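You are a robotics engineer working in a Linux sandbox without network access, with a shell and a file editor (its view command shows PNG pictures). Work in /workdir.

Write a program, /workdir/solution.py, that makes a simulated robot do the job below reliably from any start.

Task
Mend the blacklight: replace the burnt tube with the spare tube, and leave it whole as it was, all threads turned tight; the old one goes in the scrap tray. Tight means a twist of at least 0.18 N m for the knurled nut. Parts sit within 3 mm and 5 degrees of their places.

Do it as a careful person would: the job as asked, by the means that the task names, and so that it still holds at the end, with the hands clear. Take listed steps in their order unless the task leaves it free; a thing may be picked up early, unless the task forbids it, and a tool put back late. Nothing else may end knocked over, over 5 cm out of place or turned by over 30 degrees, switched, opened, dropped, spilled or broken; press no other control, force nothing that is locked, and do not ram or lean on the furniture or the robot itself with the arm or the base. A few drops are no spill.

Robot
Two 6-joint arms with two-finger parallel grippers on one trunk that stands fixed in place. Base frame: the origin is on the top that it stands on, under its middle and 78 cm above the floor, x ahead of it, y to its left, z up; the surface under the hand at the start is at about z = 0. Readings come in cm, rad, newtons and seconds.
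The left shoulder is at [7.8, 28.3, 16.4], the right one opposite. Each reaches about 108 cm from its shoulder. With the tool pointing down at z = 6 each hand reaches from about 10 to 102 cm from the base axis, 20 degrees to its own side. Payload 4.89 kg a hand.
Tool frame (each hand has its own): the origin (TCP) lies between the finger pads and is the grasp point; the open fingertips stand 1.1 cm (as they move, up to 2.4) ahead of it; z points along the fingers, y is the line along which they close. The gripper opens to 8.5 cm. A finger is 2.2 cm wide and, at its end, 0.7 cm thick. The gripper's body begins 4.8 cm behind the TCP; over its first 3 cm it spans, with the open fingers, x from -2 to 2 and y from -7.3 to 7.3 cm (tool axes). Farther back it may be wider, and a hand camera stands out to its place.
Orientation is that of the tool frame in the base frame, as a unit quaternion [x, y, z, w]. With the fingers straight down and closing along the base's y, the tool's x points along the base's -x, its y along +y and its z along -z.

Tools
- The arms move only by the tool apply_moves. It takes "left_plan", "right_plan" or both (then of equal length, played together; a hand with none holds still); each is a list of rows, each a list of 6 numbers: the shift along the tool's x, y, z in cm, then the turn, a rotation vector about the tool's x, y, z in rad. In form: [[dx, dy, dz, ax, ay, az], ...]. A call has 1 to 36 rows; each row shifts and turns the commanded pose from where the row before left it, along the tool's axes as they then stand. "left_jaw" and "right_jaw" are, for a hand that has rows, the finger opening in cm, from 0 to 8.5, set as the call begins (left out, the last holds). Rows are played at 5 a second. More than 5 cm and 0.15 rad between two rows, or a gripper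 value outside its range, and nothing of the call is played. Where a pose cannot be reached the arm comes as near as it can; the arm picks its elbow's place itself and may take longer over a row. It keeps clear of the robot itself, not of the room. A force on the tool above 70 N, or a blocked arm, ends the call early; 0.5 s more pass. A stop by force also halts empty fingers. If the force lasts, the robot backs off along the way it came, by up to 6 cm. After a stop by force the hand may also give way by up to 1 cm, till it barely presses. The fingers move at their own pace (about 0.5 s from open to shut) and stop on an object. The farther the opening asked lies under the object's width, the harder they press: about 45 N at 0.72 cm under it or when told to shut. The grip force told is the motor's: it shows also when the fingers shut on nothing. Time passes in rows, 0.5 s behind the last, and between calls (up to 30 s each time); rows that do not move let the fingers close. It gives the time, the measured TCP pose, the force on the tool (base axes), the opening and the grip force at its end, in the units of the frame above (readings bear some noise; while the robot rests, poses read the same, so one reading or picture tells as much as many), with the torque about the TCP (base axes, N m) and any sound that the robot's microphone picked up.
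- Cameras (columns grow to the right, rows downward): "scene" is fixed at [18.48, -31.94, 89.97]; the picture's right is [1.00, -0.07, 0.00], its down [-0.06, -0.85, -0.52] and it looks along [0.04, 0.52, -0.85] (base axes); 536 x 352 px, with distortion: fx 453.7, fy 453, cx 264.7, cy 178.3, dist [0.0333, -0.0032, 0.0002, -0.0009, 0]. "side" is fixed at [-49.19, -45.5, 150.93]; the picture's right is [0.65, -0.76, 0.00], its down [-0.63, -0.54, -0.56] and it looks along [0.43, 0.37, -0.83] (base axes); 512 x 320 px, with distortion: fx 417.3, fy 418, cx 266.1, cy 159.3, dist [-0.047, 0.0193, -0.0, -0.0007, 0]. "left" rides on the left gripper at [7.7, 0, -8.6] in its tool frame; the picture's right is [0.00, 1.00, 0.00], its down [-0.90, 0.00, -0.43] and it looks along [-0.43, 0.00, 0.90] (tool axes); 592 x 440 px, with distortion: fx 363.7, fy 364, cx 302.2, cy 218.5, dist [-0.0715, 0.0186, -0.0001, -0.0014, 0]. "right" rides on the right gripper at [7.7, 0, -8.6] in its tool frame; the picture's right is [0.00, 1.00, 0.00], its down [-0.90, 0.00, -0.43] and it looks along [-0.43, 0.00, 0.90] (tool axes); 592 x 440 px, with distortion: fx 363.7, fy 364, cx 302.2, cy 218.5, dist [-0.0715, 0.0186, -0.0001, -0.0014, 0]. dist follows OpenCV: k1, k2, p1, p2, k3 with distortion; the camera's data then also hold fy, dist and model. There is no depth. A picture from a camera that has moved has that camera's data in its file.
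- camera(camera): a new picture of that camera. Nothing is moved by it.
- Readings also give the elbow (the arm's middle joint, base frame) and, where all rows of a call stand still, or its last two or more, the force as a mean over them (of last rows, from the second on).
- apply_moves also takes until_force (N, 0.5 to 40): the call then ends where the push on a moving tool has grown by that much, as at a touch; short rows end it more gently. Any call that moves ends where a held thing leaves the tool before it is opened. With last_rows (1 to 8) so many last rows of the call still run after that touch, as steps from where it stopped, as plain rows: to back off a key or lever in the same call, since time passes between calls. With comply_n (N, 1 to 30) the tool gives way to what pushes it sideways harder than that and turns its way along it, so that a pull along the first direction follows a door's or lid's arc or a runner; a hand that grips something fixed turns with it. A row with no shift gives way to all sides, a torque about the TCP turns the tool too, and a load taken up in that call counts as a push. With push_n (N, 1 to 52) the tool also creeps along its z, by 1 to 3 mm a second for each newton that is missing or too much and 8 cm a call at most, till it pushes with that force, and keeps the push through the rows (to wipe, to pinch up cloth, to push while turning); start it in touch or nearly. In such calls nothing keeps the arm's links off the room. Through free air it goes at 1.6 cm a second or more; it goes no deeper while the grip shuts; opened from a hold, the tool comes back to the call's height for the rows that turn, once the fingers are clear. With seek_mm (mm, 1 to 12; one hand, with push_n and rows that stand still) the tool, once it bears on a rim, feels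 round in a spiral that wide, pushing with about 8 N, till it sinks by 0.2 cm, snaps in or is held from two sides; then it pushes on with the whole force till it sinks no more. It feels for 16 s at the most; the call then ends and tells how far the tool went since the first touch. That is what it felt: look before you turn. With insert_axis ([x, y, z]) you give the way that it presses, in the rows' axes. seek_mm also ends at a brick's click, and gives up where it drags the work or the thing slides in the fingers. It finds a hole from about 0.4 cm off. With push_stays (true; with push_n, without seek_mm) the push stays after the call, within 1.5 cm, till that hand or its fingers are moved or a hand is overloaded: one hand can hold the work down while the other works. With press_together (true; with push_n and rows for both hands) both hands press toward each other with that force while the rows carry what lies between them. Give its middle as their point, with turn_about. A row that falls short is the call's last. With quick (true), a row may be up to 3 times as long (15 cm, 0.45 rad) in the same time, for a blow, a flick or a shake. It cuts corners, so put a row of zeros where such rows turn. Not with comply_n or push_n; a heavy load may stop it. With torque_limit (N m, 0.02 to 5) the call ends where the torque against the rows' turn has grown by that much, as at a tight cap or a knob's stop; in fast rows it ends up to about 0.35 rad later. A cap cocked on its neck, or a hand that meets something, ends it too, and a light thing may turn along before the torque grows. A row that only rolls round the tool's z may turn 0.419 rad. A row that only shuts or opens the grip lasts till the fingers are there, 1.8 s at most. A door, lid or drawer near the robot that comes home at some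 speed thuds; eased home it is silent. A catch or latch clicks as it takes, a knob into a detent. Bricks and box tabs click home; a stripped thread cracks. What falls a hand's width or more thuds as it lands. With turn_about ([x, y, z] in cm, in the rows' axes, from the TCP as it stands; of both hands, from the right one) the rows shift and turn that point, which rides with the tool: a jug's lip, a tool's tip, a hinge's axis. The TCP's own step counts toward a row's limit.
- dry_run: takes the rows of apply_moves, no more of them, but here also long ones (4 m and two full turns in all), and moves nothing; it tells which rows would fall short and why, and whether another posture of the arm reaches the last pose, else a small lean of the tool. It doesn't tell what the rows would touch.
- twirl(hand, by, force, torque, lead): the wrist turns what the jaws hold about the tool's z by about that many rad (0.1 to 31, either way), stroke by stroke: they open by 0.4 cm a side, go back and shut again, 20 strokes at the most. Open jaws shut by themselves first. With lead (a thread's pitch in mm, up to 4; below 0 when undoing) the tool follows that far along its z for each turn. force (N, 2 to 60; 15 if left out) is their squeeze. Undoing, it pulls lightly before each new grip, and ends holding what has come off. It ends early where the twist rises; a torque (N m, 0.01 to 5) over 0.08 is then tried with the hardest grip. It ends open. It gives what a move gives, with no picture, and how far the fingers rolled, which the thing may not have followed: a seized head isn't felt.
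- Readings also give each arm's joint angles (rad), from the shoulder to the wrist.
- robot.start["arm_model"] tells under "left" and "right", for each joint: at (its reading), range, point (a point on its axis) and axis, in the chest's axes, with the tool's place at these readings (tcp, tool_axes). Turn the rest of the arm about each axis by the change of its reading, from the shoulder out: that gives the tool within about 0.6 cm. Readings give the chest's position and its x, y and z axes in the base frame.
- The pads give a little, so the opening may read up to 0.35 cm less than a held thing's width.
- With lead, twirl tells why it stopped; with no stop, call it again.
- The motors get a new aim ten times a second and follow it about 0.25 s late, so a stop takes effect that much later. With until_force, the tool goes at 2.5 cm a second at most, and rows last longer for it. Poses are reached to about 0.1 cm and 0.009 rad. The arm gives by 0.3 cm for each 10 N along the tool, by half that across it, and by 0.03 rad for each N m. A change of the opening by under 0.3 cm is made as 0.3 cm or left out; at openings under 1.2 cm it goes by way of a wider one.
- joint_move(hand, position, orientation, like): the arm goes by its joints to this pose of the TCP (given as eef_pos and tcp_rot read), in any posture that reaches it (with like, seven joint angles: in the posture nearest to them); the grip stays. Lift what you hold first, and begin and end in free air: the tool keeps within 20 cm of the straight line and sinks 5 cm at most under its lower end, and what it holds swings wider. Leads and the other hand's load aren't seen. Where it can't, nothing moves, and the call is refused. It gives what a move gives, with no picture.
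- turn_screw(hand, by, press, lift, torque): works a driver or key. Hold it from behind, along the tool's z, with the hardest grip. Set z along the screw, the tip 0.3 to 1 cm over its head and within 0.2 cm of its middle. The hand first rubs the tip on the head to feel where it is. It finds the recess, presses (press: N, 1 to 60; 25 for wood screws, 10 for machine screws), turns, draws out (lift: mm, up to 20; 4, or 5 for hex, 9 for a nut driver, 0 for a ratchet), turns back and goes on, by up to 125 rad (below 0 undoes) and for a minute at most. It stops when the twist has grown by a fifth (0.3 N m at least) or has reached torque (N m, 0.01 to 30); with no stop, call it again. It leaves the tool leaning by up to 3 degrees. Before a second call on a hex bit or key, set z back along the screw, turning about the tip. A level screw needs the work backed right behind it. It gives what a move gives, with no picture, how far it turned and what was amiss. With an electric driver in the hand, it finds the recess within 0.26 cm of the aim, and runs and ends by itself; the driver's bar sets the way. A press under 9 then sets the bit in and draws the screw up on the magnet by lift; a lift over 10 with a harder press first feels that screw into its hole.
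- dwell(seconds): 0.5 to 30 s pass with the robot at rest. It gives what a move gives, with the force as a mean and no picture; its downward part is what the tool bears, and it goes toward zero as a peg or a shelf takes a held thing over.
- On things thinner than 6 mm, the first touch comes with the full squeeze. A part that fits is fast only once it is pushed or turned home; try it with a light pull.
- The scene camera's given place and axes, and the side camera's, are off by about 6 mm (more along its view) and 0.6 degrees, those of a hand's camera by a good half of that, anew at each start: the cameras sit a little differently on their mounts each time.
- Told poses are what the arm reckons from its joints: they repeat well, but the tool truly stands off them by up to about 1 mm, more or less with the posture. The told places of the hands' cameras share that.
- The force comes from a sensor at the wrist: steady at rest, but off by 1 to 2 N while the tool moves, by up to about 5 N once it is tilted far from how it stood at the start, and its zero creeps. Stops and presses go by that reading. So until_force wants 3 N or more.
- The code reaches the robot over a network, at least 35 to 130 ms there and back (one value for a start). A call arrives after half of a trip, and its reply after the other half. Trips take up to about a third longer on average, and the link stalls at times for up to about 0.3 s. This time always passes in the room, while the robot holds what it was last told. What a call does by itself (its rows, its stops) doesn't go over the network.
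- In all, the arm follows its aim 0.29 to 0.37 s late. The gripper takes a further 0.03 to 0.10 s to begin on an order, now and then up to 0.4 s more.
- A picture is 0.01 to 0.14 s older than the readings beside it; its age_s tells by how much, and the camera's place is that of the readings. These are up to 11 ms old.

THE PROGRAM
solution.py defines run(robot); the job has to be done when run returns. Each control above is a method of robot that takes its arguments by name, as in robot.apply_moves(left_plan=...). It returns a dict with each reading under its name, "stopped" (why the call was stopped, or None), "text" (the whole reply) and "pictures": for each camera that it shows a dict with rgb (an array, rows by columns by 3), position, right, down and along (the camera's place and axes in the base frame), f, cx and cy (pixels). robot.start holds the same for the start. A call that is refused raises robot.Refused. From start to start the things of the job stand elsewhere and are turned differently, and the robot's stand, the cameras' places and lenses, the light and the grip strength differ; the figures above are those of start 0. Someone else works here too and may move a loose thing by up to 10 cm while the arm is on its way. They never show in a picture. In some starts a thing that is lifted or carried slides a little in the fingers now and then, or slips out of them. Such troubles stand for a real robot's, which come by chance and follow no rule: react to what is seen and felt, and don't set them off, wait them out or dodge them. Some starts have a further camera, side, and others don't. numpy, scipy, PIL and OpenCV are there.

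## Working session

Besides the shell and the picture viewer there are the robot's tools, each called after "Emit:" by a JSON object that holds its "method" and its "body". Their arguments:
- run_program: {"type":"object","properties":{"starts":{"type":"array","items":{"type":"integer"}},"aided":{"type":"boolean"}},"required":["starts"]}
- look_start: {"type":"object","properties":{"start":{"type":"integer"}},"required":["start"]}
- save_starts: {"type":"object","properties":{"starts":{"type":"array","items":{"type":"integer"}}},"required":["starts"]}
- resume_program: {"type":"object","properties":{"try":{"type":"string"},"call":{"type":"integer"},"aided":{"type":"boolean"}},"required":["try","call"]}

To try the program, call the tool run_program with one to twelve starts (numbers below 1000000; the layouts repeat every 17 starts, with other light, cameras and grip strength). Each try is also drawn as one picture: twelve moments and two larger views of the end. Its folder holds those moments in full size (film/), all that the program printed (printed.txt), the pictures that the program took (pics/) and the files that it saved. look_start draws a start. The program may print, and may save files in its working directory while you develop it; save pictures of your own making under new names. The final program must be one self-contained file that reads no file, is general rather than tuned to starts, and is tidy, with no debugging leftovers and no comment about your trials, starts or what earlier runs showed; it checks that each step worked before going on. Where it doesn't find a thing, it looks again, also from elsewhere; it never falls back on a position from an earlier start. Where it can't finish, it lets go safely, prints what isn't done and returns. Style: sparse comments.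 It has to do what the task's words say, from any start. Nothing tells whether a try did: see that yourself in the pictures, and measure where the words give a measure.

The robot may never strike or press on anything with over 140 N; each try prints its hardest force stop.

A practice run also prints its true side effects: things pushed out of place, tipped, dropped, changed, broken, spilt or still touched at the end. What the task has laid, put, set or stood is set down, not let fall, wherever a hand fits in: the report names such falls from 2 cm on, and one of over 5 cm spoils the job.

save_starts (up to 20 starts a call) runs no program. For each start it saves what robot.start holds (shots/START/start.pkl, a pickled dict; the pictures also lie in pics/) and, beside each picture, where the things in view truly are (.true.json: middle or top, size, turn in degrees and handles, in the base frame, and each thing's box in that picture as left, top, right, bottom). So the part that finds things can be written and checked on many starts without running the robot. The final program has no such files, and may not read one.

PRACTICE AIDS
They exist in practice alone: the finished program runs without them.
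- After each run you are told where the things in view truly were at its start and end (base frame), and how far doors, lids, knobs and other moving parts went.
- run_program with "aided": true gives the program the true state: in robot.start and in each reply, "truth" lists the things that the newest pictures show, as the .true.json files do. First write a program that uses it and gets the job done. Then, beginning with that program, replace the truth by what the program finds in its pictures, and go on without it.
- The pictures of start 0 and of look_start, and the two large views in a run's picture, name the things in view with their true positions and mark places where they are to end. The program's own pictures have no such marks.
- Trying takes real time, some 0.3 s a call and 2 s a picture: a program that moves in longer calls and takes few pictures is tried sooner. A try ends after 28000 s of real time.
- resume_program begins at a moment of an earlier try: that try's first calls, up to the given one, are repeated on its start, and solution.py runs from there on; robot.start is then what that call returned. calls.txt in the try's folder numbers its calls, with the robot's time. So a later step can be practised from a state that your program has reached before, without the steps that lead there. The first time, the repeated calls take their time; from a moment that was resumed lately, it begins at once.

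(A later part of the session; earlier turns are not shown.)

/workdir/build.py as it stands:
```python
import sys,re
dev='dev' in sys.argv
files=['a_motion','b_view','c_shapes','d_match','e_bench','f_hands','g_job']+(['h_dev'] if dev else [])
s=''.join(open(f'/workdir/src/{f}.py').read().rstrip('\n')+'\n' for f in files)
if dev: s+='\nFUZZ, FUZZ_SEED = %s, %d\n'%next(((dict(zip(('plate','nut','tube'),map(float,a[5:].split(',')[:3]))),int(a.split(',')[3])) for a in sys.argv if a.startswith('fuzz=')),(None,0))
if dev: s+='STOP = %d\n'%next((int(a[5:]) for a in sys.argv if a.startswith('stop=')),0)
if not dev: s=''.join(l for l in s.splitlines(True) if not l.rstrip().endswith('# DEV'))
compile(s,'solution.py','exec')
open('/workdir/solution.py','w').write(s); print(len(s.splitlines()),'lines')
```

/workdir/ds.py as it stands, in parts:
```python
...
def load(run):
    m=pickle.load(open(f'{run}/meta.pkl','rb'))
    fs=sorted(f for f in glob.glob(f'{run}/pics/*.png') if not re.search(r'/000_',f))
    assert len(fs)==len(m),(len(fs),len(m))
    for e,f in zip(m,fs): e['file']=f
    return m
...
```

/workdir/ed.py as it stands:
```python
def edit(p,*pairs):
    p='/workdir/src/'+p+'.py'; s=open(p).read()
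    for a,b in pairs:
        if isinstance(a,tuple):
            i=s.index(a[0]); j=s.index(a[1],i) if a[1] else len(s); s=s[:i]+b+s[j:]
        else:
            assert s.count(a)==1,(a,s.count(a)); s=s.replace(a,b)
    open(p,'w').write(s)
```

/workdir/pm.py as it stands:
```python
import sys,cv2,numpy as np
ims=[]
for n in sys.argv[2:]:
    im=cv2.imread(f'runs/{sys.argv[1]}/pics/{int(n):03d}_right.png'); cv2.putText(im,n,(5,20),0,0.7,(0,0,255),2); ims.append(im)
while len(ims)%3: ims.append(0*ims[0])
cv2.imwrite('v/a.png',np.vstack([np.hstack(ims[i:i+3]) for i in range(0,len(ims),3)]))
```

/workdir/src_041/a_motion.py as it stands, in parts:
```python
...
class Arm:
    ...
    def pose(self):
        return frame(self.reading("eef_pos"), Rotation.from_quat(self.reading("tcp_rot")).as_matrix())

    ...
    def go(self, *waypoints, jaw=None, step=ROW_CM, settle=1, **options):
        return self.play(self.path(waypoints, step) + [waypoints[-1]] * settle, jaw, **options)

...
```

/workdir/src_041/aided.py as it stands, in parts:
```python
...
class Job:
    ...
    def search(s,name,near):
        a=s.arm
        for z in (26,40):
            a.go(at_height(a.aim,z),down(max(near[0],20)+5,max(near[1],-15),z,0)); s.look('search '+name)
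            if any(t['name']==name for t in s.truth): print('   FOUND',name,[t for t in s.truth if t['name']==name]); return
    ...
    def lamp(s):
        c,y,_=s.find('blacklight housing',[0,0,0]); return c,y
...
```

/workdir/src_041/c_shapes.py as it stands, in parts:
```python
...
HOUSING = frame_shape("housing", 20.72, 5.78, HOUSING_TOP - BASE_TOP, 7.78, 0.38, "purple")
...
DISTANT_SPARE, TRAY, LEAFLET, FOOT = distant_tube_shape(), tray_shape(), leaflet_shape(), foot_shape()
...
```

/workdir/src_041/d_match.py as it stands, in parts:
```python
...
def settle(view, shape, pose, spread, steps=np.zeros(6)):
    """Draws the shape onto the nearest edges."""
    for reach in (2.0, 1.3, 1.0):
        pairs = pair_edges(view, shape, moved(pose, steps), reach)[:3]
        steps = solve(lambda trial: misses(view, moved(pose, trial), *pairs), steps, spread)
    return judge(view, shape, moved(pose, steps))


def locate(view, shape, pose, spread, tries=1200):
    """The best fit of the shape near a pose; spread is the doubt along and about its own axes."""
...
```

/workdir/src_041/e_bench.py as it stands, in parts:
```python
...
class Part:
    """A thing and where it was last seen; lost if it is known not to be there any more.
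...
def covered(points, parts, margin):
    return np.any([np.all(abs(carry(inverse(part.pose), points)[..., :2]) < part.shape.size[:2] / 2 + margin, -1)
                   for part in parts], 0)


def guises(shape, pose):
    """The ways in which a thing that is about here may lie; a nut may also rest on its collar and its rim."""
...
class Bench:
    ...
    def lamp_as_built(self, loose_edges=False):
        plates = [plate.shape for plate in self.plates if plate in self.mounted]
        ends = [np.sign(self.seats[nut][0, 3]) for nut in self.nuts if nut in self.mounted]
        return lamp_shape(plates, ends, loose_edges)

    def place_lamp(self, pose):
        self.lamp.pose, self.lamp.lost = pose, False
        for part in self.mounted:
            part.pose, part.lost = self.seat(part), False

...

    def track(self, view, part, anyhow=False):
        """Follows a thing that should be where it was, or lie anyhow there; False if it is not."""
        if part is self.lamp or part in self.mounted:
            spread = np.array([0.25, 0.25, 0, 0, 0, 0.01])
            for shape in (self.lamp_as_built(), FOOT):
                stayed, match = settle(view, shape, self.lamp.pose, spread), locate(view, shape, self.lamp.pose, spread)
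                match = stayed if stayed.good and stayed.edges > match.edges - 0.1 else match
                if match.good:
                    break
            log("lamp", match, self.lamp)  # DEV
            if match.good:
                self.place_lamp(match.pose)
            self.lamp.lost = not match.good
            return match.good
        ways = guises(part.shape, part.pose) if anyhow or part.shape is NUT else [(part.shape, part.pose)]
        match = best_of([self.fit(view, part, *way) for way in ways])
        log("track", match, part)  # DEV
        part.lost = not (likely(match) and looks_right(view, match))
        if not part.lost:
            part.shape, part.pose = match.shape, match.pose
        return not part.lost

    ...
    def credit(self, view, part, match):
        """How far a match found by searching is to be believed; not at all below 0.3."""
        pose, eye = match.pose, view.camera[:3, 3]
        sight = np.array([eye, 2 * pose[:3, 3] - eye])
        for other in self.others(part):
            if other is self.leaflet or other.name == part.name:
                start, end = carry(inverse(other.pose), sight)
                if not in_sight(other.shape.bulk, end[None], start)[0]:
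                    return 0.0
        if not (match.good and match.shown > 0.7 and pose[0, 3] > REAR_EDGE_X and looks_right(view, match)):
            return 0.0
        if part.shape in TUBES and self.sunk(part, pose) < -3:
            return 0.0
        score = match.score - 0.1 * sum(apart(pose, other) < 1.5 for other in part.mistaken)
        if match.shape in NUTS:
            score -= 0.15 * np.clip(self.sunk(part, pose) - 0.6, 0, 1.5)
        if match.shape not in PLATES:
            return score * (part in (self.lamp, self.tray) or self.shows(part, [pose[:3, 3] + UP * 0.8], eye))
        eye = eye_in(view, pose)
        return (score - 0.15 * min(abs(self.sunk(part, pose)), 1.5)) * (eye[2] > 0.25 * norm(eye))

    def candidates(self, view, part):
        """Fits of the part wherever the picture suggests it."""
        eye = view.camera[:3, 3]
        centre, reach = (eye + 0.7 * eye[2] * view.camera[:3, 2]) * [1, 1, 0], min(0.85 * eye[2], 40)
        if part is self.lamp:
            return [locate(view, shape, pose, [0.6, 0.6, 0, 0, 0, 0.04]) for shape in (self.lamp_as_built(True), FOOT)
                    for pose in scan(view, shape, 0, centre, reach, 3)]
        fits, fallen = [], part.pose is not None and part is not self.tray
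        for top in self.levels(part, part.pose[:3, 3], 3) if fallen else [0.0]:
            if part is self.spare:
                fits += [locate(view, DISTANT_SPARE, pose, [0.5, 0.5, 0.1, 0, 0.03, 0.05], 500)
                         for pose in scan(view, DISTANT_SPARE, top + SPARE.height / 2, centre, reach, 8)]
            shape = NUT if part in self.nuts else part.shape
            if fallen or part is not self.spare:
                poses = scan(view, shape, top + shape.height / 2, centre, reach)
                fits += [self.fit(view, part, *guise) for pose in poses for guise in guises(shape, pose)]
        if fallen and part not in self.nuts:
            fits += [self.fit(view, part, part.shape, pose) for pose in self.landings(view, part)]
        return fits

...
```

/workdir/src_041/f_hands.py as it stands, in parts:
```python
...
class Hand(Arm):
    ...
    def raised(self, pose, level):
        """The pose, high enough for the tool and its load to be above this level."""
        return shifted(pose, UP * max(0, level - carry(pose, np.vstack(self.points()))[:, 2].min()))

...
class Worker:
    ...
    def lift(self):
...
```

View /workdir/v/a.png

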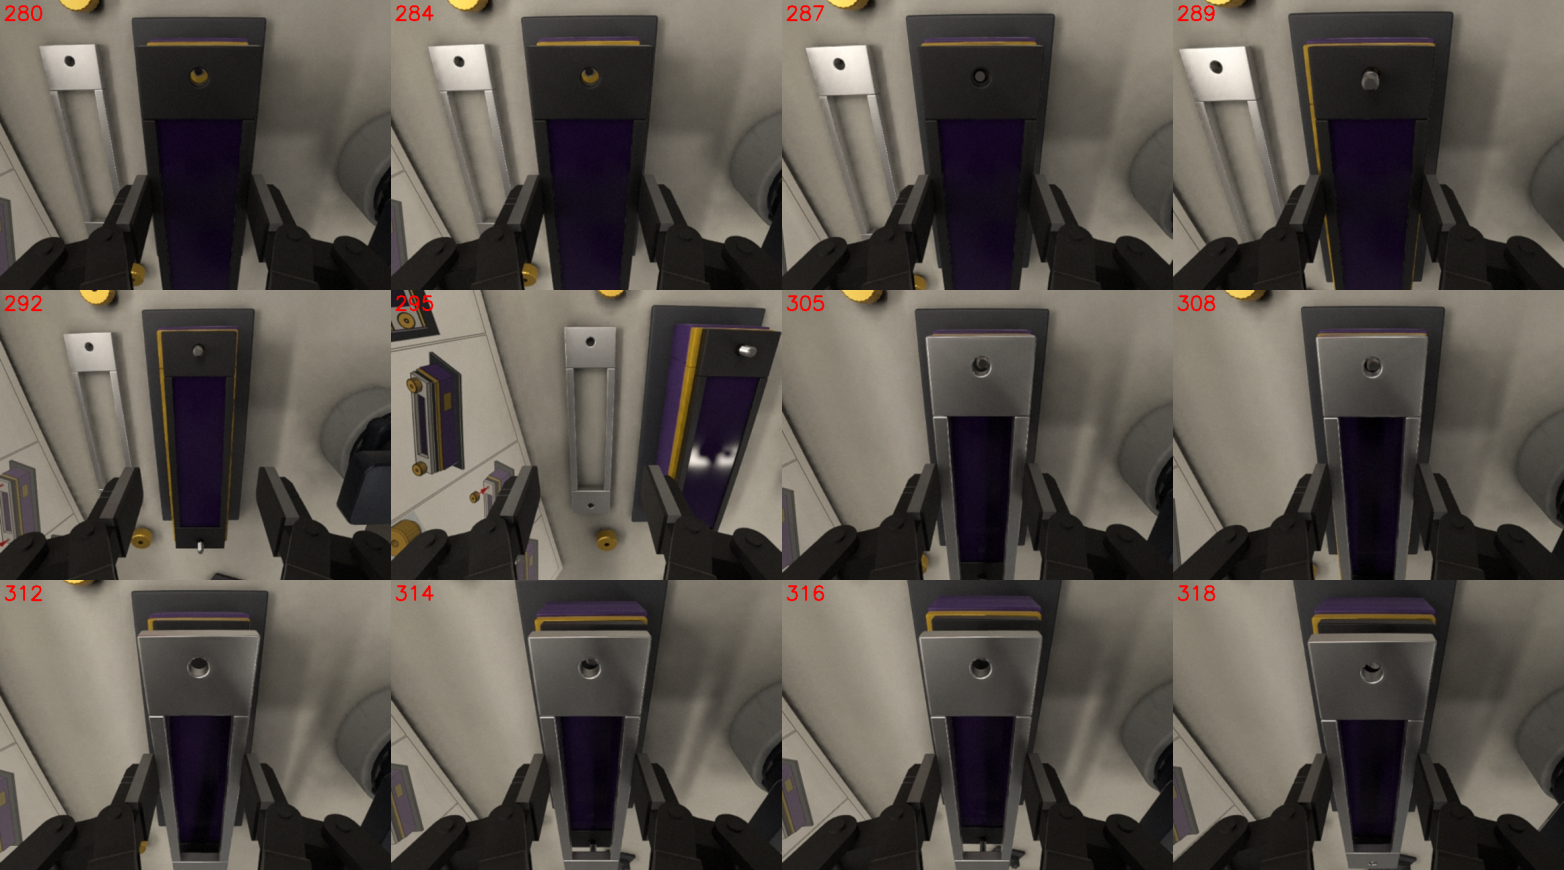

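```bash
cd /workdir && python3 pm.py 042_start207 318 324 328 333 336 341 && cat src/g_job.py | sed -n 1,215p; ls runs/042_start207/pics | sed -n '150,175p' | tr '\n' ' '; python3 -c "
import json
for n in (312,314,316,318,324):
    d=json.load(open(f'runs/042_start207/pics/{n}_right.json')); print(n,{k:d[k] for k in ('position','along','right')})"
```

```text
# ---------------------------------------------------------------- the job

THREAD_LEAD, NUT_FREE, NUT_HELD, NUT_FIRM = 0.1 / (2 * PI), 3.5, NUT.width - SQUEEZE, 1.8
TIGHT = (0.32, 0.3, 0.27, 0.25, 0.23)  # N m, asked of each new grip; the fingers slip at about this


class Job(Worker):
    def __init__(self, robot):
        super().__init__(robot)
        bench = self.bench
        self.nut_grips = {}
        self.steps = [("look the work over", self.survey)]
        self.steps += [("take a nut off", self.nut_off, nut) for nut in bench.nuts]
        self.steps += [(f"take the {plate.name} off", self.plate_off, plate) for plate in bench.plates[::-1]]
        self.steps += [("put the burnt tube in the scrap tray", self.scrap), ("fit the spare tube", self.tube_in)]
        self.steps += [(f"put the {plate.name} back", self.plate_on, plate) for plate in bench.plates]
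        self.steps += [("screw a nut on tight", self.nut_on, nut) for nut in bench.nuts[::-1]]
        self.steps += [("check the result", self.inspect)]

    def run(self):
        """Does each step till it has worked."""
        while self.steps:
            _, step, *parts = self.steps[0]
            log("STEP", None, None, None, self.steps[0][0])  # DEV
            for _ in range(10):
                try:
                    if step(*parts):
                        break
                except Again:
                    continue
            else:
                raise Trouble("it did not work after several tries")
            self.steps.pop(0)

    def give_up(self):
        """Sets down what is held and takes the hand away."""
        hand = self.hand
        try:
            if hand.load:
                hand.touch(at_height(hand.aim, 1.5))
                self.let_go(hand.releases()[-1])
        except Again:
            pass
        hand.grip(min(OPEN, hand.opening + 0.8))
        hand.go(at_height(hand.aim, max(30, hand.aim[2, 3])))

    def on_lamp(self, x, y):
        return carry(self.bench.lamp.pose, [x, y, 0])

    def nut_place(self, nut):
        return self.on_lamp(14.5 * np.sign(self.bench.seats[nut][0, 3]), 7.5)

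    def survey(self):
        bench, hand = self.bench, self.right
        if bench.lamp.pose is None:
            self.left.park()
            hand.come_to(down(25, 0, 42, 0))
        self.find(bench.lamp)
        shape, views = bench.lamp_as_built(True), []
        for x, y, z, yaw in ((0, 0, 24, 0.5), (0, 0, 14, 0.5), (4, 0, 22, 0), (0, 1, 14, -0.5), (0, 4, 24, -0.5),
                             (-4, 0, 22, 1.03)):
            if self.travel(bench.lamp.pose @ down(x, y, z, yaw * PI), OPEN):
                views.append(hand.look())
        if len(views) < 4:
            return False
        mount, pose, worst = calibrate(views, shape, bench.lamp.pose, hand.mount)
        log("calibrated", None, None, None, worst, mount[:3, 3], rotvec(mount[:3, :3]))  # DEV
        if worst < 0.5:
            return False
        hand.mount = mount
        bench.place_lamp(pose)
        view = self.look_over()
        for x, y, yaw in ((33, 20, 0), (32, -38, -PI / 2)):
            if self.travel(down(x, y, 40, yaw)):
                bench.overviews.append(hand.look())
        for part in (bench.tray, bench.spare):
            if not bench.search(view, part):
                self.find(part)
        return True

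    def holding(self, part):
        if self.hand.load is not part:
            self.take(part)
        if part.shape in (TIPPED_NUT, UPTURNED_NUT):
            self.turn_up()
            raise Again

    def turn_up(self):
        """Sets the held nut down nearly a quarter turn nearer to upright; it topples the rest of the way."""
        level = (down(0, 0, 0, 0) @ self.hand.hold)[:3, :3]
        pitch = np.clip(np.arctan2(level[0, 2], level[2, 2]) + PI / 2 - 0.27, 0, 0.85)
        log("TURN UP", None, self.hand.load, None, NUTS.index(self.hand.load.shape), pitch)  # DEV
        pitched = frame(axes=turn([0, -pitch, 0]) @ level)
        turns = [(flat(0, 0, 0.6, yaw) @ pitched, 0.0) for yaw in np.arange(8) * PI / 4]
        end = -np.sign(self.bench.lamp.pose[1, 3] - 2)
        self.lay_aside(self.on_lamp(-17 * end, 5), [0], self.is_handy, turns)

    def holding_well(self, part):
        """Takes the part; True if it then sits in the right hand as it must for fitting."""
        self.holding(part)
        if self.hand is self.right and is_plain(part.shape, self.hand.hold):
            return True
        self.lay_handy()
        return False

    def is_handy(self, spot):
        """Whether the right hand could grip the load plainly if it lay there."""
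        part = self.hand.load
        grip = down(best_along(part.shape), 0, fingertip(part.shape.width) + 0.25 - part.shape.height / 2, 0)
        tools = [spot @ twin @ grip for twin, lean in twins(part.shape) if not lean]
        return (all(norm(spot[:2, 3] - hand.base[:2]) > 21 for hand in (self.right, self.left))
                and all(apart(spot, pose) > 1.2 for pose in part.awkward)
                and any(self.reaches(self.right, tool) and self.has_room(part, tool, openings(part.shape)[-1] + 0.3)
                        for tool in tools))

    def lay_handy(self):
        """Sets the load down beside the lamp; a plate goes on the pile of the others."""
        bench, part = self.bench, self.hand.load
        log("LAY HANDY", None, part)  # DEV
        near, yaws = self.on_lamp(0, 9.6), yaw_of(bench.lamp.pose) + np.array([0, 2, 1, 3]) * PI / 4
        if part not in bench.plates:
            return self.lay_aside((near + part.pose[:3, 3]) / 2, yaws, self.is_handy)
        piles = [below.pose @ frame(UP * (below.shape.top + part.shape.top))
                 for below in bench.tops_of_piles(part) if tilt_of(below.pose) < 0.02]
        return self.lay_aside(near, yaws, self.is_handy, piles=piles)

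    def rolled(self, spot, roll):
        """The right hand's pose over a spot with its wrist rolled so far."""
        hand = self.right
        return hand.around_base(*hand.polar(down(*spot, 0))[:3], roll)

    def roll_to(self, roll, jaw, threaded=True, **options):
        hand = self.right
        angle = roll - hand.polar(hand.aim)[3]
        return hand.stroke(angle, angle * THREAD_LEAD * threaded, jaw, **options)

    def pull_test(self):
        """True if the nut in the fingers is fast on its stud; if it is not, it ends a little above it."""
        hand = self.right
        start = hand.aim
        fast = hand.touch(shifted(start, UP * 0.7), 3, 0.2)
        if fast:
            hand.go(start, settle=0)
        return fast

    def nut_off(self, nut):
        bench, hand = self.bench, self.right
        if nut in bench.mounted:
            self.look_over()
            depth = fingertip(NUT.width) - 0.55
            if not self.travel(self.rolled(nut.pose[:3, 3] + UP * 7, ROLL_MAX), NUT_FREE):
                raise Trouble("a nut is out of reach")
            if not bench.track(hand.look(), nut):
                return False
            tool = self.rolled(nut.pose[:3, 3] + UP * depth, ROLL_MAX)
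            hand.go(at_height(tool, hand.aim[2, 3]), shifted(tool, UP * 2.5))
            if hand.touch(tool, 5, 0.5) and apart(hand.aim, tool) > 0.3:
                return False
            for stroke in range(16):
                self.roll_to(-ROLL_MAX, NUT_HELD if stroke else NUT_FIRM)
                if not hand.pressing:
                    bench.mounted.remove(nut)
                    nut.lost = True
                    return False
                if stroke >= 3 and not self.pull_test():
                    break
                self.roll_to(ROLL_MAX, NUT_FREE, False)
            else:
                raise Trouble("a nut does not come off")
            bench.mounted.remove(nut)
            self.nut_grips[nut] = tool[:3, 3]
            hand.load, hand.hold = nut, inverse(down(0, 0, depth, 0))
            self.lift()
        self.holding(nut)

        def off_the_way(spot):
            return abs(carry(inverse(bench.lamp.pose), spot[:3, 3])[0]) > PLATE_END + 3.2

        return self.lay_aside(self.nut_place(nut), [0], off_the_way)

    def plate_off(self, plate):
        bench = self.bench
        if plate in bench.mounted:
            view = self.look_over()
            for below in bench.tops_of_piles(plate):
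                if not bench.track(view, below):
                    self.find(below)
        self.holding(plate)
        return self.lay_handy()

    def scrap(self):
        tube, tray = self.bench.burnt, self.bench.tray
        if not self.hand.load:
            self.find(tray)
        self.holding(tube)
        for x, y in ((0, 0), (-1.2, 1.2), (1.2, 1.2), (-1.2, -1.2), (1.2, -1.2)):
            laid = self.lay(tray, frame([x, y, TRAY_FLOOR - TRAY.top + 0.8]))
            if laid is not None:
                return not self.hand.load and self.is_scrapped()
        raise Trouble("the scrap tray is out of reach")

    def is_scrapped(self):
        bench, tube = self.bench, self.bench.burnt
        if not bench.track(self.find(bench.tray), tube):
            self.find(tube)
        ends = carry(inverse(bench.tray.pose) @ tube.pose, [[-6.8, 0, 0], [6.8, 0, 0]])
        return bool(np.all(abs(ends[:, :2]) < TRAY.size[:2] / 2) and np.all(ends[:, 2] < 0.7))

    def offer(self, part, seat, gap, turns=None):
        """Takes the part and lines it up over its seat on the lamp; gives the opening for letting go."""
        bench = self.bench
        if bench.lamp.lost:
            self.find(bench.lamp)
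318_right.png 324_right.json 324_right.png 328_right.json 328_right.png 333_right.json 333_right.png 336_right.json 336_right.png 341_right.json 341_right.png 344_right.json 344_right.png 348_right.json 348_right.png 353_right.json 353_right.png 356_right.json 356_right.png 361_right.json 361_right.png 364_right.json 364_right.png 370_right.json 370_right.png 373_right.json 312 {'position': [18.05, -11.31, 19.74], 'along': [0.0025, 0.4605, -0.8877], 'right': [-1.0, -0.0011, -0.0034]}
314 {'position': [18.15, -13.12, 18.13], 'along': [0.003, 0.5842, -0.8116], 'right': [-1.0, 0.005, -0.0001]}
316 {'position': [18.14, -13.06, 17.93], 'along': [0.0037, 0.5978, -0.8016], 'right': [-1.0, -0.0044, -0.0078]}
318 {'position': [18.12, -13.02, 16.98], 'along': [0.003, 0.5979, -0.8015], 'right': [-1.0, -0.0048, -0.0073]}
324 {'position': [36.49, -0.28, 34.63], 'along': [-0.4333, 0.008, -0.9012], 'right': [-0.0077, -1.0, -0.0052]}
```

View /workdir/v/a.png

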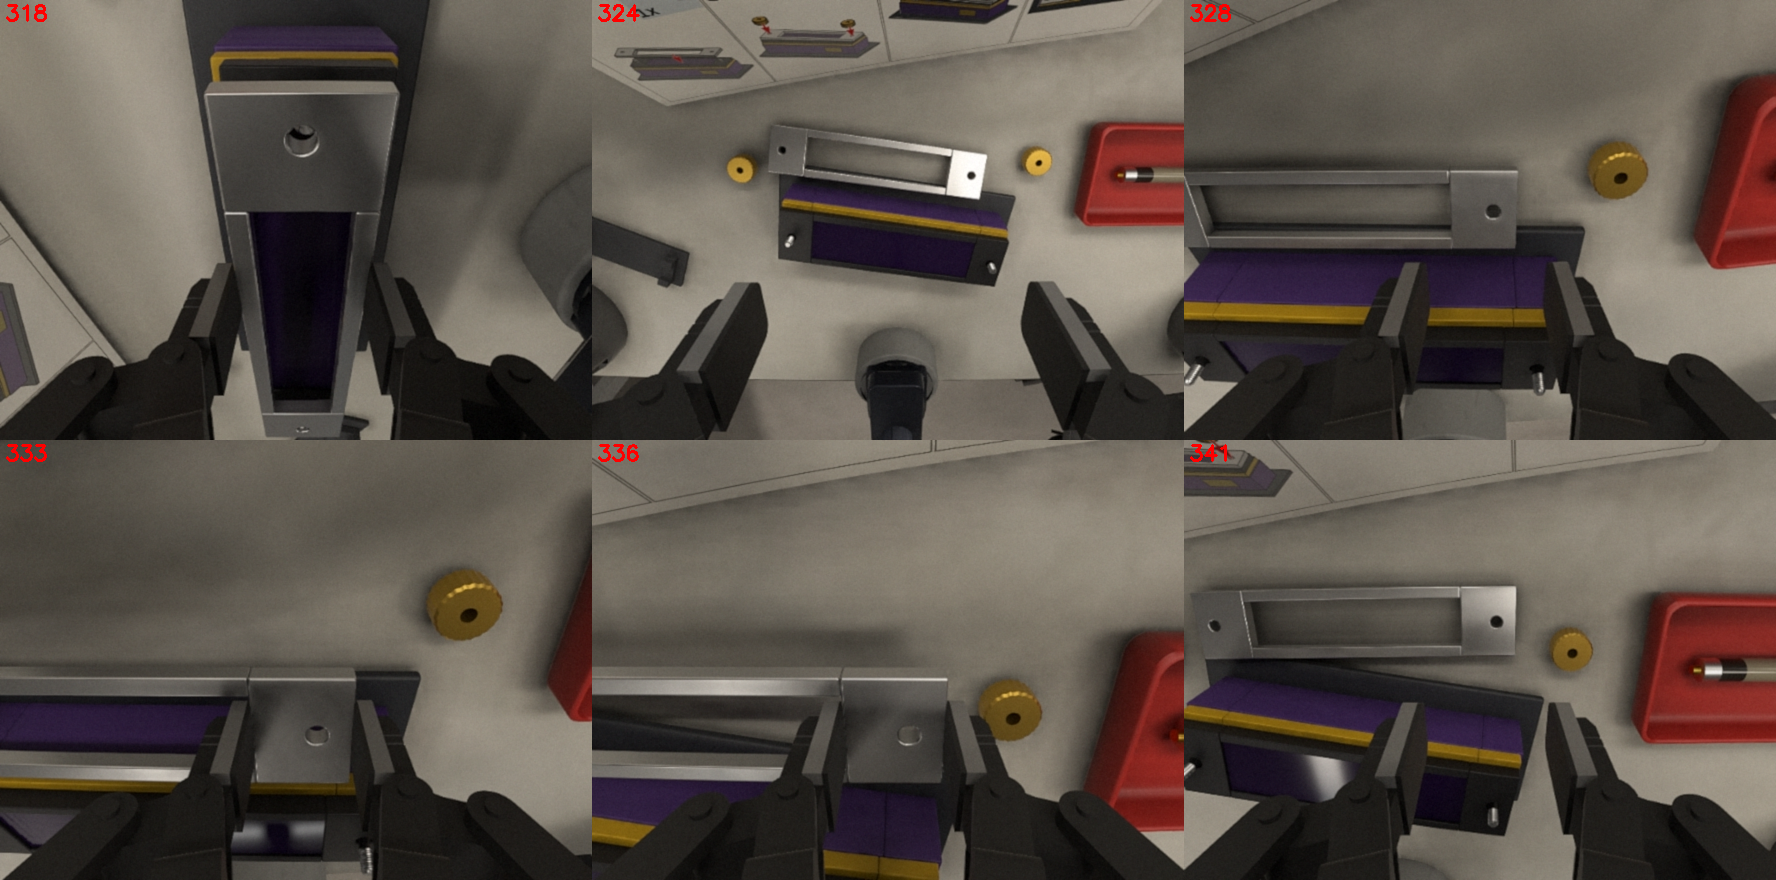

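```bash
cd /workdir && sed -n 215,360p src/g_job.py; sed -n '/    def play/,/    def stroke/p' src/a_motion.py; sed -n 268,290p runs/042_start207/calls.txt; cat rs.py
```

```text
            self.find(bench.lamp)
        if not self.holding_well(part):
            return None
        plan = self.plan_placing(bench.lamp.pose @ seat, turns and turns())
        if plan:
            twin, _, opening, ways = plan
            if self.hand.go(*ways) and self.line_up(bench.lamp, seat @ twin, gap, 0.06):
                return opening
            if bench.lamp.lost:
                return None
        self.hand.go(self.hand.raised(self.hand.aim, 9.7))
        self.lay_handy()
        return None

    def is_seated(self, part, view):
        """Whether the picture shows the part at its seat on the lamp."""
        bench = self.bench
        if not bench.track(view, bench.lamp):
            return False
        seat = bench.seat(part)
        spread = [0.15, 0.15, 0.3, 0, 0, 0] if part.shape is NUT else [0.2, 0.2, 0.3, 0.01, 0.02, 0.02]
        match = locate(view, part.shape, seat, spread)
        log("seated?", match, part, inverse(seat) @ match.pose)  # DEV
        ends = corners(box(part.shape.size[0] / 2, 0, 0))
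        return match.good and bool(np.all(abs(carry(match.pose, ends) - carry(seat, ends)) < [0.35, 0.35, 0.4]))

    def confirm(self, part):
        """After letting go: looks whether the part sits at its place, if need be from another side."""
        bench, hand = self.bench, self.right
        part.pose = bench.seat(part)
        bench.mounted.add(part)
        for yaw in (None, 0.5 * PI, -0.5 * PI):
            if yaw is not None and not self.travel(bench.lamp.pose @ down(0, 0, 20, yaw), OPEN):
                continue
            if self.is_seated(part, hand.look()):
                return True
        bench.mounted.remove(part)
        part.lost = True
        return False

    def tube_in(self):
        bench, hand, tube = self.bench, self.right, self.bench.spare
        opening = self.offer(tube, bench.seats[tube], 2.3, lambda: [t for t in twins(SPARE) if not t[1]])
        if not opening:
            return False
        rest = hand.force[2]
        hand.touch(shifted(hand.aim, UP * (TUBE_Z - 0.3 - tube.pose[2, 3])))
        while not hand.heard("snap") and hand.force[2] - rest < 28 and tube.pose[2, 3] > TUBE_Z - 1.6:
            hand.go(shifted(hand.aim, -UP * 0.12), settle=2)
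        log("snapped", None, tube, None, hand.heard("snap"), tube.pose[2, 3])  # DEV
        if not hand.heard("snap") and len(tube.mistaken) < 3:
            tube.mistaken.append(tube.pose)
            hand.go(hand.raised(hand.aim, 8.7), step=1.5)
            return False
        self.let_go(opening)
        return self.confirm(tube)

    def plate_on(self, plate):
        bench, hand = self.bench, self.right
        seat = bench.seats[plate]
        aside = np.append(RANDOM.normal(size=2) * 0.06, 0) * bool(plate.mistaken)
        opening = self.offer(plate, shifted(seat, aside), STUD_TOP + 0.7 + plate.shape.top - seat[2, 3])
        if not opening:
            return False
        for z, force in ((STUD_TOP + plate.shape.top - 0.8, 4), (seat[2, 3] - 0.4, 6)):
            hand.touch(shifted(hand.aim, UP * (z - plate.pose[2, 3])), force, 0.3)
            seen = hand.measure_hold(hand.look())
            if not seen or tilt_of(plate.pose) > 0.035 or plate.pose[2, 3] > max(z, seat[2, 3]) + 0.4:
                log("CAUGHT", None, plate)  # DEV
                plate.mistaken.append(plate.pose)
                hand.go(hand.raised(hand.aim, 8.7), step=1.5)
                return False
        self.let_go(opening)
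        return self.confirm(plate)

    def nut_on(self, nut):
        bench, hand = self.bench, self.right
        aside = np.append(RANDOM.normal(size=2) * 0.07, 0) * bool(nut.mistaken)
        entry = at_height(shifted(bench.seats[nut], aside), STUD_TOP + NUT.top)

        def wound_back():
            tool = self.rolled(carry(bench.lamp.pose, entry[:3, 3]) + UP * 2, -ROLL_MAX)
            return [(flat(0, 0, 0, yaw_of(tool) - yaw_of(bench.lamp.pose)), 0.0)]

        if not self.offer(nut, entry, 0.7, wound_back):
            return False
        hand.touch(shifted(hand.aim, -UP * 1.5), 3, 0.3)
        hand.go(shifted(hand.aim, -UP * 0.06))
        self.roll_to(ROLL_MAX, None, torque_limit=0.15)
        if not self.pull_test():
            log("NOT ENGAGED", None, nut)  # DEV
            nut.mistaken.append(nut.pose)
            return False
        hand.load = None
        bench.mounted.add(nut)
        # Gripping the nut draws the lamp along, so it is gripped just where it was undone.
        offset = self.nut_grips.get(nut, hand.aim[:3, 3]) + UP * 0.5 - hand.aim[:3, 3]
        if norm(offset[:2]) < 0.4:
            hand.grip(NUT_FREE)
            hand.go(shifted(hand.aim, offset * [1, 1, nut in self.nut_grips]), settle=0)
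        for _ in range(12):
            self.roll_to(-ROLL_MAX, NUT_FREE, False)
            if not self.roll_to(ROLL_MAX, NUT_HELD, torque_limit=0.12):
                break
        tight = self.tighten()
        hand.grip(NUT_FREE)
        hand.go(shifted(hand.aim, UP * 6), step=2.5)
        if not (tight and self.confirm(nut)):
            raise Trouble("a nut does not go down tight")
        return True

    def tighten(self):
        hand = self.right
        for wanted in TIGHT:
            self.roll_to(min(hand.polar(hand.aim)[3] - 0.1, 0.8), NUT_FREE, False)
            rest = hand.reading("torque")[2]
            hand.grip(NUT_FIRM)
            for _ in range(24):
                hand.play([hand.aim @ frame(axes=turn(UP * 0.05))] * 2)
                twist = hand.reading("torque")[2] - rest
                log("twist", None, None, None, twist)  # DEV
                if twist > wanted:
                    print(f"A nut is tightened to {twist:.2f} N m.")
                    return True
        return False

    def inspect(self):
        """A last look at the lamp and the tray, which also takes the hand clear."""
        self.find(self.bench.lamp)
        if self.is_scrapped():
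            return True
        self.scrap()
        return False


def run(robot):
    job = Job(robot)
    log_start(robot, job)  # DEV
    try:
        job.run()
    except (Trouble, robot.Refused) as trouble:
        log("TROUBLE", None, None, None, trouble)  # DEV
        job.give_up()
        print(f"Stopped, because {trouble}. Not done: " + "; ".join(step[0] for step in job.steps) + ".")
    else:
        print("The blacklight is mended and the burnt tube lies in the scrap tray.")
    def play(self, poses, jaw=None, **options):
        """Plays the poses as rows; False if the call ended before the last one."""
        for first in range(0, len(poses), 36):
            part = [self.aim] + poses[first:first + 36]
            rows = [np.round(row_between(a, b), 6).tolist() for a, b in zip(part, part[1:])]
            call = {f"{self.name}_plan": rows, **options}
            if jaw is not None:
                call[f"{self.name}_jaw"] = float(np.clip(jaw, 0, 8.5))
            self.reply = self.robot.apply_moves(**call)
            self.aim, pose = part[-1], self.pose
            miss = row_between(self.aim, pose)
            if self.reply["stopped"] or "out of reach" in self.reply["text"] or norm(miss[:3]) > 0.8:
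                self.aim, self.doubt = self.nearest_on(part, pose), 9 * POSE_NOISE
                return False
            self.correct_aim(inverse(part[-1]) @ part[0], miss)
        return True

    def correct_aim(self, back, miss):
        """A Kalman filter for the commanded pose, which the robot does not tell. back undoes the last move."""
        axes = back[:3, :3]
        carried = np.block([[axes, np.cross(back[:3, 3], axes.T).T], [0 * axes, axes]])
        self.doubt = carried @ self.doubt @ carried.T + 0.01 * POSE_NOISE
        if norm(self.force) < 2.5:
            gain = self.doubt @ np.linalg.inv(self.doubt + POSE_NOISE)
            change, self.doubt = gain @ miss, self.doubt - gain @ self.doubt
            self.aim = self.aim @ frame(change[:3], turn(change[3:]))

    @staticmethod
    def nearest_on(poses, pose):
        """Where the commanded pose lies after a call that ended early."""
        weight = np.array([1, 1, 1, 5, 5, 5])
        best, gap = pose, 0.35
        for a, b in zip(poses, poses[1:]):
            row, got = np.array(row_between(a, b)), np.array(row_between(a, pose))
            t = np.clip((row * weight) @ (got * weight) / max(norm(row * weight) ** 2, 1e-9), 0, 1)
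            if norm((got - t * row) * weight) < gap:
                best, gap = a @ frame(t * row[:3], turn(t * row[3:])), norm((got - t * row) * weight)
        return best

    def go(self, *waypoints, jaw=None, step=ROW_CM, settle=1, **options):
        return self.play(self.path(waypoints, step) + [waypoints[-1]] * settle, jaw, **options)

    def touch(self, goal, force=4.0, step=0.4):
        """A slow move that ends at a touch; True if it touched."""
        return not self.play(self.path([goal], step), until_force=force)

    def grip(self, opening):
        self.play([self.aim], opening)

    def can_go(self, *waypoints):
        poses = [self.aim] + self.path(waypoints)
        keep = np.unique(np.linspace(0, len(poses) - 1, min(len(poses), 37)).round().astype(int))
        rows = [row_between(poses[i], poses[j]) for i, j in zip(keep, keep[1:])]
        verdict = self.robot.dry_run(**{f"{self.name}_plan": rows})["text"]
        log_dry(self, waypoints, len(rows), verdict)  # DEV
        return "fall short" not in verdict

    def around_base(self, base, reach, z, roll):
        heading = self.side * base
        x, y, _ = self.base + reach * ray(heading) + SIDE_OFFSET * ray(heading + self.side * PI / 2)
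        return down(x, y, z, PI + heading - self.side * roll)

    def polar(self, pose):
        base, roll, _, ahead = self.posture(pose)
        return np.array([base, ahead + WRIST_LINK, pose[2, 3], roll])

    def swing(self, *goals):
        """Moves with the fingers down along arcs round the arm's own base."""
        start, poses = self.polar(self.aim), [self.aim]
        for goal in goals:
            count = 1 + int(norm(np.subtract(goal, start) * [8, 0.25, 0.25, 3]))
            for t in np.arange(1, count + 1) / count:
                poses += self.line(poses[-1], self.around_base(*(start + t * (goal - start))), ROW_CM)
            start = np.array(goal, float)
        return self.play(poses[1:])

    def park(self):
        """Folds the arm high up with its shoulder turned away from the work."""
        if self.aim[2, 3] < 36:
            self.go(at_height(self.aim, 36), settle=0)
        base, _, _, roll = self.polar(self.aim)
        self.swing(np.array([base, 22, 60, roll]), np.array([2.36, 22, 60, np.clip(roll + 2.36 - base, -2, 2.5)]))

    def come_to(self, pose):
        """From far or from the parking place to a pose high over the work."""
        if self.aim[2, 3] < 36:
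            self.go(at_height(self.aim, 36), settle=0)
        now, goal = self.polar(self.aim), self.polar(pose)
        if now[0] > 2:
            self.swing(np.array([goal[0], 22, 60, goal[3]]), goal)
        return self.go(pose)

    def stroke(self, angle, advance=0.0, jaw=None, rate=ROLL_RAD, **options):
268 398.7 s apply_moves
269 398.8 s camera
270 400.2 s apply_moves
271 400.3 s dry_run
272 401.6 s apply_moves
273 401.7 s camera
274 403.8 s apply_moves
275 403.9 s camera
276 405.4 s apply_moves
277 405.5 s camera
278 407.4 s apply_moves
279 407.5 s camera
280 409.2 s apply_moves
281 409.3 s dry_run
282 411.5 s apply_moves
283 411.6 s dry_run
284 415.7 s apply_moves
285 415.8 s camera
286 418.5 s dry_run
287 421.1 s apply_moves
288 421.1 s camera
289 422.6 s apply_moves
290 424.9 s apply_moves
import sys,pickle,subprocess
def build(run,lamp,parts,steps):
    subprocess.run(['python3','build.py','dev'])
    m=[e for e in pickle.load(open(f'runs/{run}/meta.pkl','rb')) if e['hand']=='right'][-1]['mount']
    open('solution.py','a').write(f'RESUME = {dict(mount=m.round(6).tolist(),lamp=lamp,parts=parts,steps=steps)!r}\nrun = _resume\n')
```

```bash
cd /workdir && sed -n '/^def foot_shape/,/^$/p' src/c_shapes.py; grep -n "STUD_TOP =\|STUD_TOP," src/c_shapes.py | head -3; grep -n '"dark"\|"purple"' src/b_view.py; grep -h " lamp " runs/0[23]*/log.txt runs/04*/log.txt 2>/dev/null | head -5; sed -n '/^def log(/,/^$/p' src/h_dev.py
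```

```text
def foot_shape():
    """The lamp's foot plate alone, whatever lies on the lamp. Its origin is on the table."""
    shape = Shape("blacklight", 23.6, 9.6, 7.7, least=(0.5, 0.4))
    for z in (0.1, BASE_TOP):
        shape.rectangle(11.78, 4.78, z)
    shape.solids.append(box(11.8, 4.8, (0, BASE_TOP)))
    shape.solids += [box(end * STUD_X + np.array([-0.3, 0.3]), 0.3, (0, STUD_TOP)) for end in (-1, 1)]
    shape.paint("dark", (2, 6, 11), (4.0,), BASE_TOP)
    shape.top = BASE_TOP
    return shape

199:PLATE_END, STUD_X, STUD_TOP, BASE_TOP, HOUSING_TOP, TUBE_Z, TRAY_FLOOR = 10.2, 9.0, 7.7, 0.8, 4.6, 3.2, 0.4
74:            "purple": over(b - g, 0.3, 0.2) * over(b - r, 0.05, 0.1),
75:            "dark": plain * (1 - over(light, -0.6, 0.3)),
80:        self.colours["glass"] = np.maximum(self.colours["purple"], over(light, 0.2, 0.2))  # or its glare
  49.7 lamp blacklight #10 ok e0.99 c0.75 s0.56 at [18.07 20.06  0.  ] y-90.1 t0.0 ERR [0.07 0.06 0.  ] -0.1 tt0
 207.1 lamp blacklight #26 ok e0.89 c0.81 s0.69 at [18.05 19.92  0.  ] y-90.0 t0.0 ERR [ 0.05 -0.08  0.  ] -0.0 tt0
 272.6 STEP take the lamp bezel off
 277.8 grasp lamp bezel right 0.000 5.400 [-3.   -0.    2.07]
 281.2 lamp blacklight #31 ok e0.98 c0.79 s1.00 at [18.11 20.03  0.  ] y-90.2 t0.0 ERR [0.11 0.03 0.  ] -0.2 tt0
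def log(tag, match=None, part=None, rel=None, *rest):
    text = tag
    if part is not None:
        text += " " + part.name
    if match is not None:
        p = match.pose
        text += "" if match.shape not in NUTS else "/" + "UTI"[NUTS.index(match.shape)]
        text += f" #{_D['n']} {'ok' if match.good else 'BAD'} e{match.edges:.2f} c{match.colour:.2f} s{match.shown:.2f} at {p[:3,3]} y{np.degrees(yaw_of(p)):.1f} t{np.degrees(tilt_of(p)):.1f}"
        name = {"blacklight": "blacklight housing"}.get(part.name, part.name)
        c = [t for t in _D["truth"] if t["name"] == name and "centre" in t]
        if c:
            t = min(c, key=lambda t: norm(np.subtract(t["centre"], p[:3, 3])))
            e = p[:3, 3] - t["centre"]
            if name == "blacklight housing": e[2] = 0
            text += f" ERR {e} {np.degrees(wrap(2 * (yaw_of(p) - np.radians(t['yaw']))) / 2) * (part.shape not in NUTS):.1f} tt{t['tilt']}"
    if rel is not None:
        text += f" rel {rel[:3,3]}"
    for r in rest:
        text += " " + (f"{r:.3f}" if isinstance(r, float) else str(r))
    _out(text)
```

```bash
cd /workdir && grep -H "^ *[0-9.]* lamp blacklight" runs/0[1-4]*/log.txt | python3 -c "
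import sys,re,numpy as np
rows=[]
for l in sys.stdin:
    m=re.search(r'(ok|BAD) e([\d.]+) c([\d.]+) s([\d.]+).*ERR \[([^\]]*)\]',l)
    if m: rows.append((m[1]=='ok',float(m[2]),float(m[3]),float(m[4]),np.hypot(*map(float,m[5].split()[:2])),l.strip()))
print(len(rows),sum(not r[0] for r in rows))
for r in rows:
    if not r[0] or r[4]>0.35: print(r[5][5:150])
a=np.array([r[1:5] for r in rows if r[0]]); print(np.percentile(a,[0,1,5,25,50],axis=0).round(2))
" | tail -40
```

```text
2080 10
014_start3/log.txt: 353.7 lamp blacklight #52 BAD e0.46 c0.71 s0.55 at [18.13  0.05  0.  ] y-90.0 t0.0 ERR [0.13 0.05 0.  ] 0.0 tt0
014_start3/log.txt: 389.4 lamp blacklight #67 BAD e0.48 c0.75 s0.48 at [18.12 -0.16  0.  ] y-89.8 t0.0 ERR [ 0.12 -0.16  0.  ] 0.2 tt0
014_start3/log.txt: 439.7 lamp blacklight #88 BAD e0.49 c0.47 s1.00 at [17.96  0.05  0.  ] y-89.8 t0.0 ERR [-0.04  0.05  0.  ] 0.2 tt0
014_start3/log.txt: 442.7 lamp blacklight #89 BAD e0.51 c0.45 s1.00 at [17.95  0.31  0.  ] y-89.9 t0.0 ERR [-0.05  0.31  0.  ] 0.1 tt0
014_start3/log.txt: 446.1 lamp blacklight #90 BAD e0.52 c0.45 s1.00 at [17.97  0.04  0.  ] y-89.8 t0.0 ERR [-0.03  0.04  0.  ] 0.2 tt0
019_start4/log.txt: 474.2 lamp blacklight #77 BAD e0.50 c0.67 s0.16 at [17.92 -0.08  0.  ] y-90.1 t0.0 ERR [-0.08  0.02  0.  ] -0.1 tt0
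019_start4/log.txt: 484.4 lamp blacklight #79 BAD e0.11 c0.10 s0.26 at [29.73 -0.94  0.  ] y-90.2 t0.0 ERR [11.73 -0.84  0.  ] -0.2 tt0
019_start4/log.txt: 494.7 lamp blacklight #81 BAD e0.12 c0.14 s0.26 at [29.82 -1.6   0.  ] y-90.1 t0.0 ERR [11.82 -1.5   0.  ] -0.1 tt0
019_start4/log.txt: 540.4 lamp blacklight #87 BAD e0.06 c0.10 s0.64 at [29.65 -2.25  0.  ] y-89.8 t0.0 ERR [11.65 -2.15  0.  ] 0.2 tt0
019_start4/log.txt: 576.6 lamp blacklight #93 BAD e0.03 c0.50 s0.50 at [29.19 -2.11  0.  ] y-90.3 t0.0 ERR [11.19 -2.01  0.  ] -0.3 tt0
019_start7/log.txt: 349.8 lamp blacklight #48 ok e0.70 c0.82 s0.36 at [13.51 -0.02  0.  ] y-89.8 t0.0 ERR [ 0.51 -0.02  0.  ] 0.2 tt0
[[0.52 0.43 0.13 0.  ]
 [0.62 0.51 0.23 0.01]
 [0.78 0.56 0.31 0.02]
 [0.9  0.72 0.5  0.06]
 [0.96 0.79 0.67 0.09]]
```

```bash
cd /workdir && cat > /tmp/e.py <<'E'
from ed import edit
edit('e_bench',
(('        if part is self.lamp or part in self.mounted:\n            spread','        ways = guises(part.shape'),
'''        if part is self.lamp or part in self.mounted:
            return self.track_lamp(view)
'''),
('''    def track(self, view, part, anyhow=False):''',
'''    def track_lamp(self, view):
        """Follows the lamp, or else its foot alone; glare can make the foot as light as the table."""
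        spread = np.array([0.25, 0.25, 0, 0, 0, 0.01])
        for shape in (self.lamp_as_built(), FOOT):
            stayed, match = settle(view, shape, self.lamp.pose, spread), locate(view, shape, self.lamp.pose, spread)
            match = stayed if stayed.edges > match.edges - 0.1 and (stayed.good or not match.good) else match
            log("lamp", match, self.lamp)  # DEV
            if match.good or match.edges > 0.78 and match.shown > 0.12:
                self.place_lamp(match.pose)
                return True
        self.lamp.lost = True
        return False

    def track(self, view, part, anyhow=False):'''),
('''        score = match.score - 0.1 * sum(''',
'''        if part is self.lamp:
            low = [plate.pose[:3, 3] for plate in self.plates if not plate.lost and plate.pose[2, 3] < 3]
            if low and covered(np.array(low), [Part(HOUSING, pose)], 0).any():
                return 0.0
            return match.score - 0.15 * (match.shape is FOOT)
        score = match.score - 0.1 * sum('''),
('''(part in (self.lamp, self.tray) or self.shows''','''(part is self.tray or self.shows'''),
)
edit('g_job',
('''            tube.mistaken.append(tube.pose)
            hand.go(hand.raised(hand.aim, 8.7), step=1.5)
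''','''            tube.mistaken.append(tube.pose)
            self.lift()
'''),
('''                plate.mistaken.append(plate.pose)
                hand.go(hand.raised(hand.aim, 8.7), step=1.5)
''','''                plate.mistaken.append(plate.pose)
                self.lift()
'''))
E
PYTHONPATH=. python3 /tmp/e.py; sed -n '/def track_lamp/,/def refresh/p' src/e_bench.py; grep -n "^HOUSING\|HOUSING," src/c_shapes.py; python3 build.py dev && python3 t64.py
```

```text
    def track_lamp(self, view):
        """Follows the lamp, or else its foot alone; glare can make the foot as light as the table."""
        spread = np.array([0.25, 0.25, 0, 0, 0, 0.01])
        for shape in (self.lamp_as_built(), FOOT):
            stayed, match = settle(view, shape, self.lamp.pose, spread), locate(view, shape, self.lamp.pose, spread)
            match = stayed if stayed.edges > match.edges - 0.1 and (stayed.good or not match.good) else match
            log("lamp", match, self.lamp)  # DEV
            if match.good or match.edges > 0.78 and match.shown > 0.12:
                self.place_lamp(match.pose)
                return True
        self.lamp.lost = True
        return False

    def track(self, view, part, anyhow=False):
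        """Follows a thing that should be where it was, or lie anyhow there; False if it is not."""
        if part is self.lamp or part in self.mounted:
            return self.track_lamp(view)
        ways = guises(part.shape, part.pose) if anyhow or part.shape is NUT else [(part.shape, part.pose)]
        match = best_of([self.fit(view, part, *way) for way in ways])
        log("track", match, part)  # DEV
        part.lost = not (likely(match) and looks_right(view, match))
        if not part.lost:
            part.shape, part.pose = match.shape, match.pose
        return not part.lost

    def refresh(self, view, mover):
191:    for part in (HOUSING, *plates):
200:HOUSING = frame_shape("housing", 20.72, 5.78, HOUSING_TOP - BASE_TOP, 7.78, 0.38, "purple")
2162 lines
[ 0.203  0.142 -0.075] [13.014  5.116  0.   ] 0.7328521200374273
guard [13.071  5.084  9.109] (np.float64(0.721892940709795), 0.9827586206896551, 0.5786163522012578, np.float64(0.4127109880316055), True)
settle [13.043  5.06   0.   ] [0.83 0.57 0.32 0.2 ] True (0.5, 0.4)
locate [13.041  5.059  0.   ] [0.83 0.57 0.33 0.2 ] True (0.5, 0.4)
   dark [[11.0, 4.0, 0.8], [11.0, -4.0, 0.8]] [0.2 0.2]
   purple [[-8.1, 1.6900000000000002, 4.6], [-8.1, 2.39, 4.6]] [1. 1.]
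settle [13.031  5.098  0.   ] [0.99 0.23 0.28 0.17] False (0.5, 0.4)
locate [13.031  5.098  0.   ] [0.99 0.23 0.28 0.17] False (0.5, 0.4)
   dark [[11.0, 4.0, 0.8], [11.0, -4.0, 0.8]] [0.2 0.2]
329 [([22.1, -24.4], [0.37, 0.03, 0.88, -0.1], 0.0), ([23.2, -19.1], [0.28, 0.06, 0.88, -0.17], 0.0), ([19.6, -24.4], [0.41, 0.06, 0.93, -0.05], 0.0), ([19.5, -24.3], [0.72, 0.1, 0.92, 0.25], 0.0), ([19.5, -26.0], [0.78, 0.04, 0.88, 0.26], 0.0), ([19.9, -24.3], [0.48, 0.19, 0.93, 0.07], 0.0)]
332 [([13.0, 5.2], [0.72, 0.96, 0.64, 0.44], 0.0), ([18.7, 6.2], [0.36, 0.35, 0.6, 0.02], 0.0), ([13.0, 5.2], [0.71, 0.97, 0.64, 0.44], 0.0), ([20.3, -0.5], [0.53, 0.52, 0.64, 0.19], 0.0), ([20.3, 6.3], [0.88, 0.33, 0.45, 0.24], 0.0), ([20.3, 6.4], [0.92, 0.34, 0.45, 0.26], 0.0)]
336 [([13.1, 5.1], [0.73, 0.8, 0.86, 0.55], np.float64(0.55)), ([13.1, 2.5], [0.63, 0.76, 0.72, 0.37], np.float64(0.37)), ([18.9, 3.1], [0.34, 0.46, 0.74, 0.06], 0.0), ([22.2, 7.1], [0.68, 0.89, 1.0, 0.62], 0.0), ([22.1, 4.6], [0.81, 0.89, 0.57, 0.42], 0.0), ([22.0, 1.6], [0.85, 0.95, 0.48, 0.4], 0.0)]
```

```bash
cd /workdir && cat > /tmp/e.py <<'E'
from ed import edit
edit('e_bench',
('''stayed if stayed.edges > match.edges - 0.1 and (stayed.good or not match.good) else match''','''stayed if stayed.good and stayed.edges > match.edges - 0.1 else match'''))
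E
PYTHONPATH=. python3 /tmp/e.py; python3 build.py dev
```

```text
2162 lines
```

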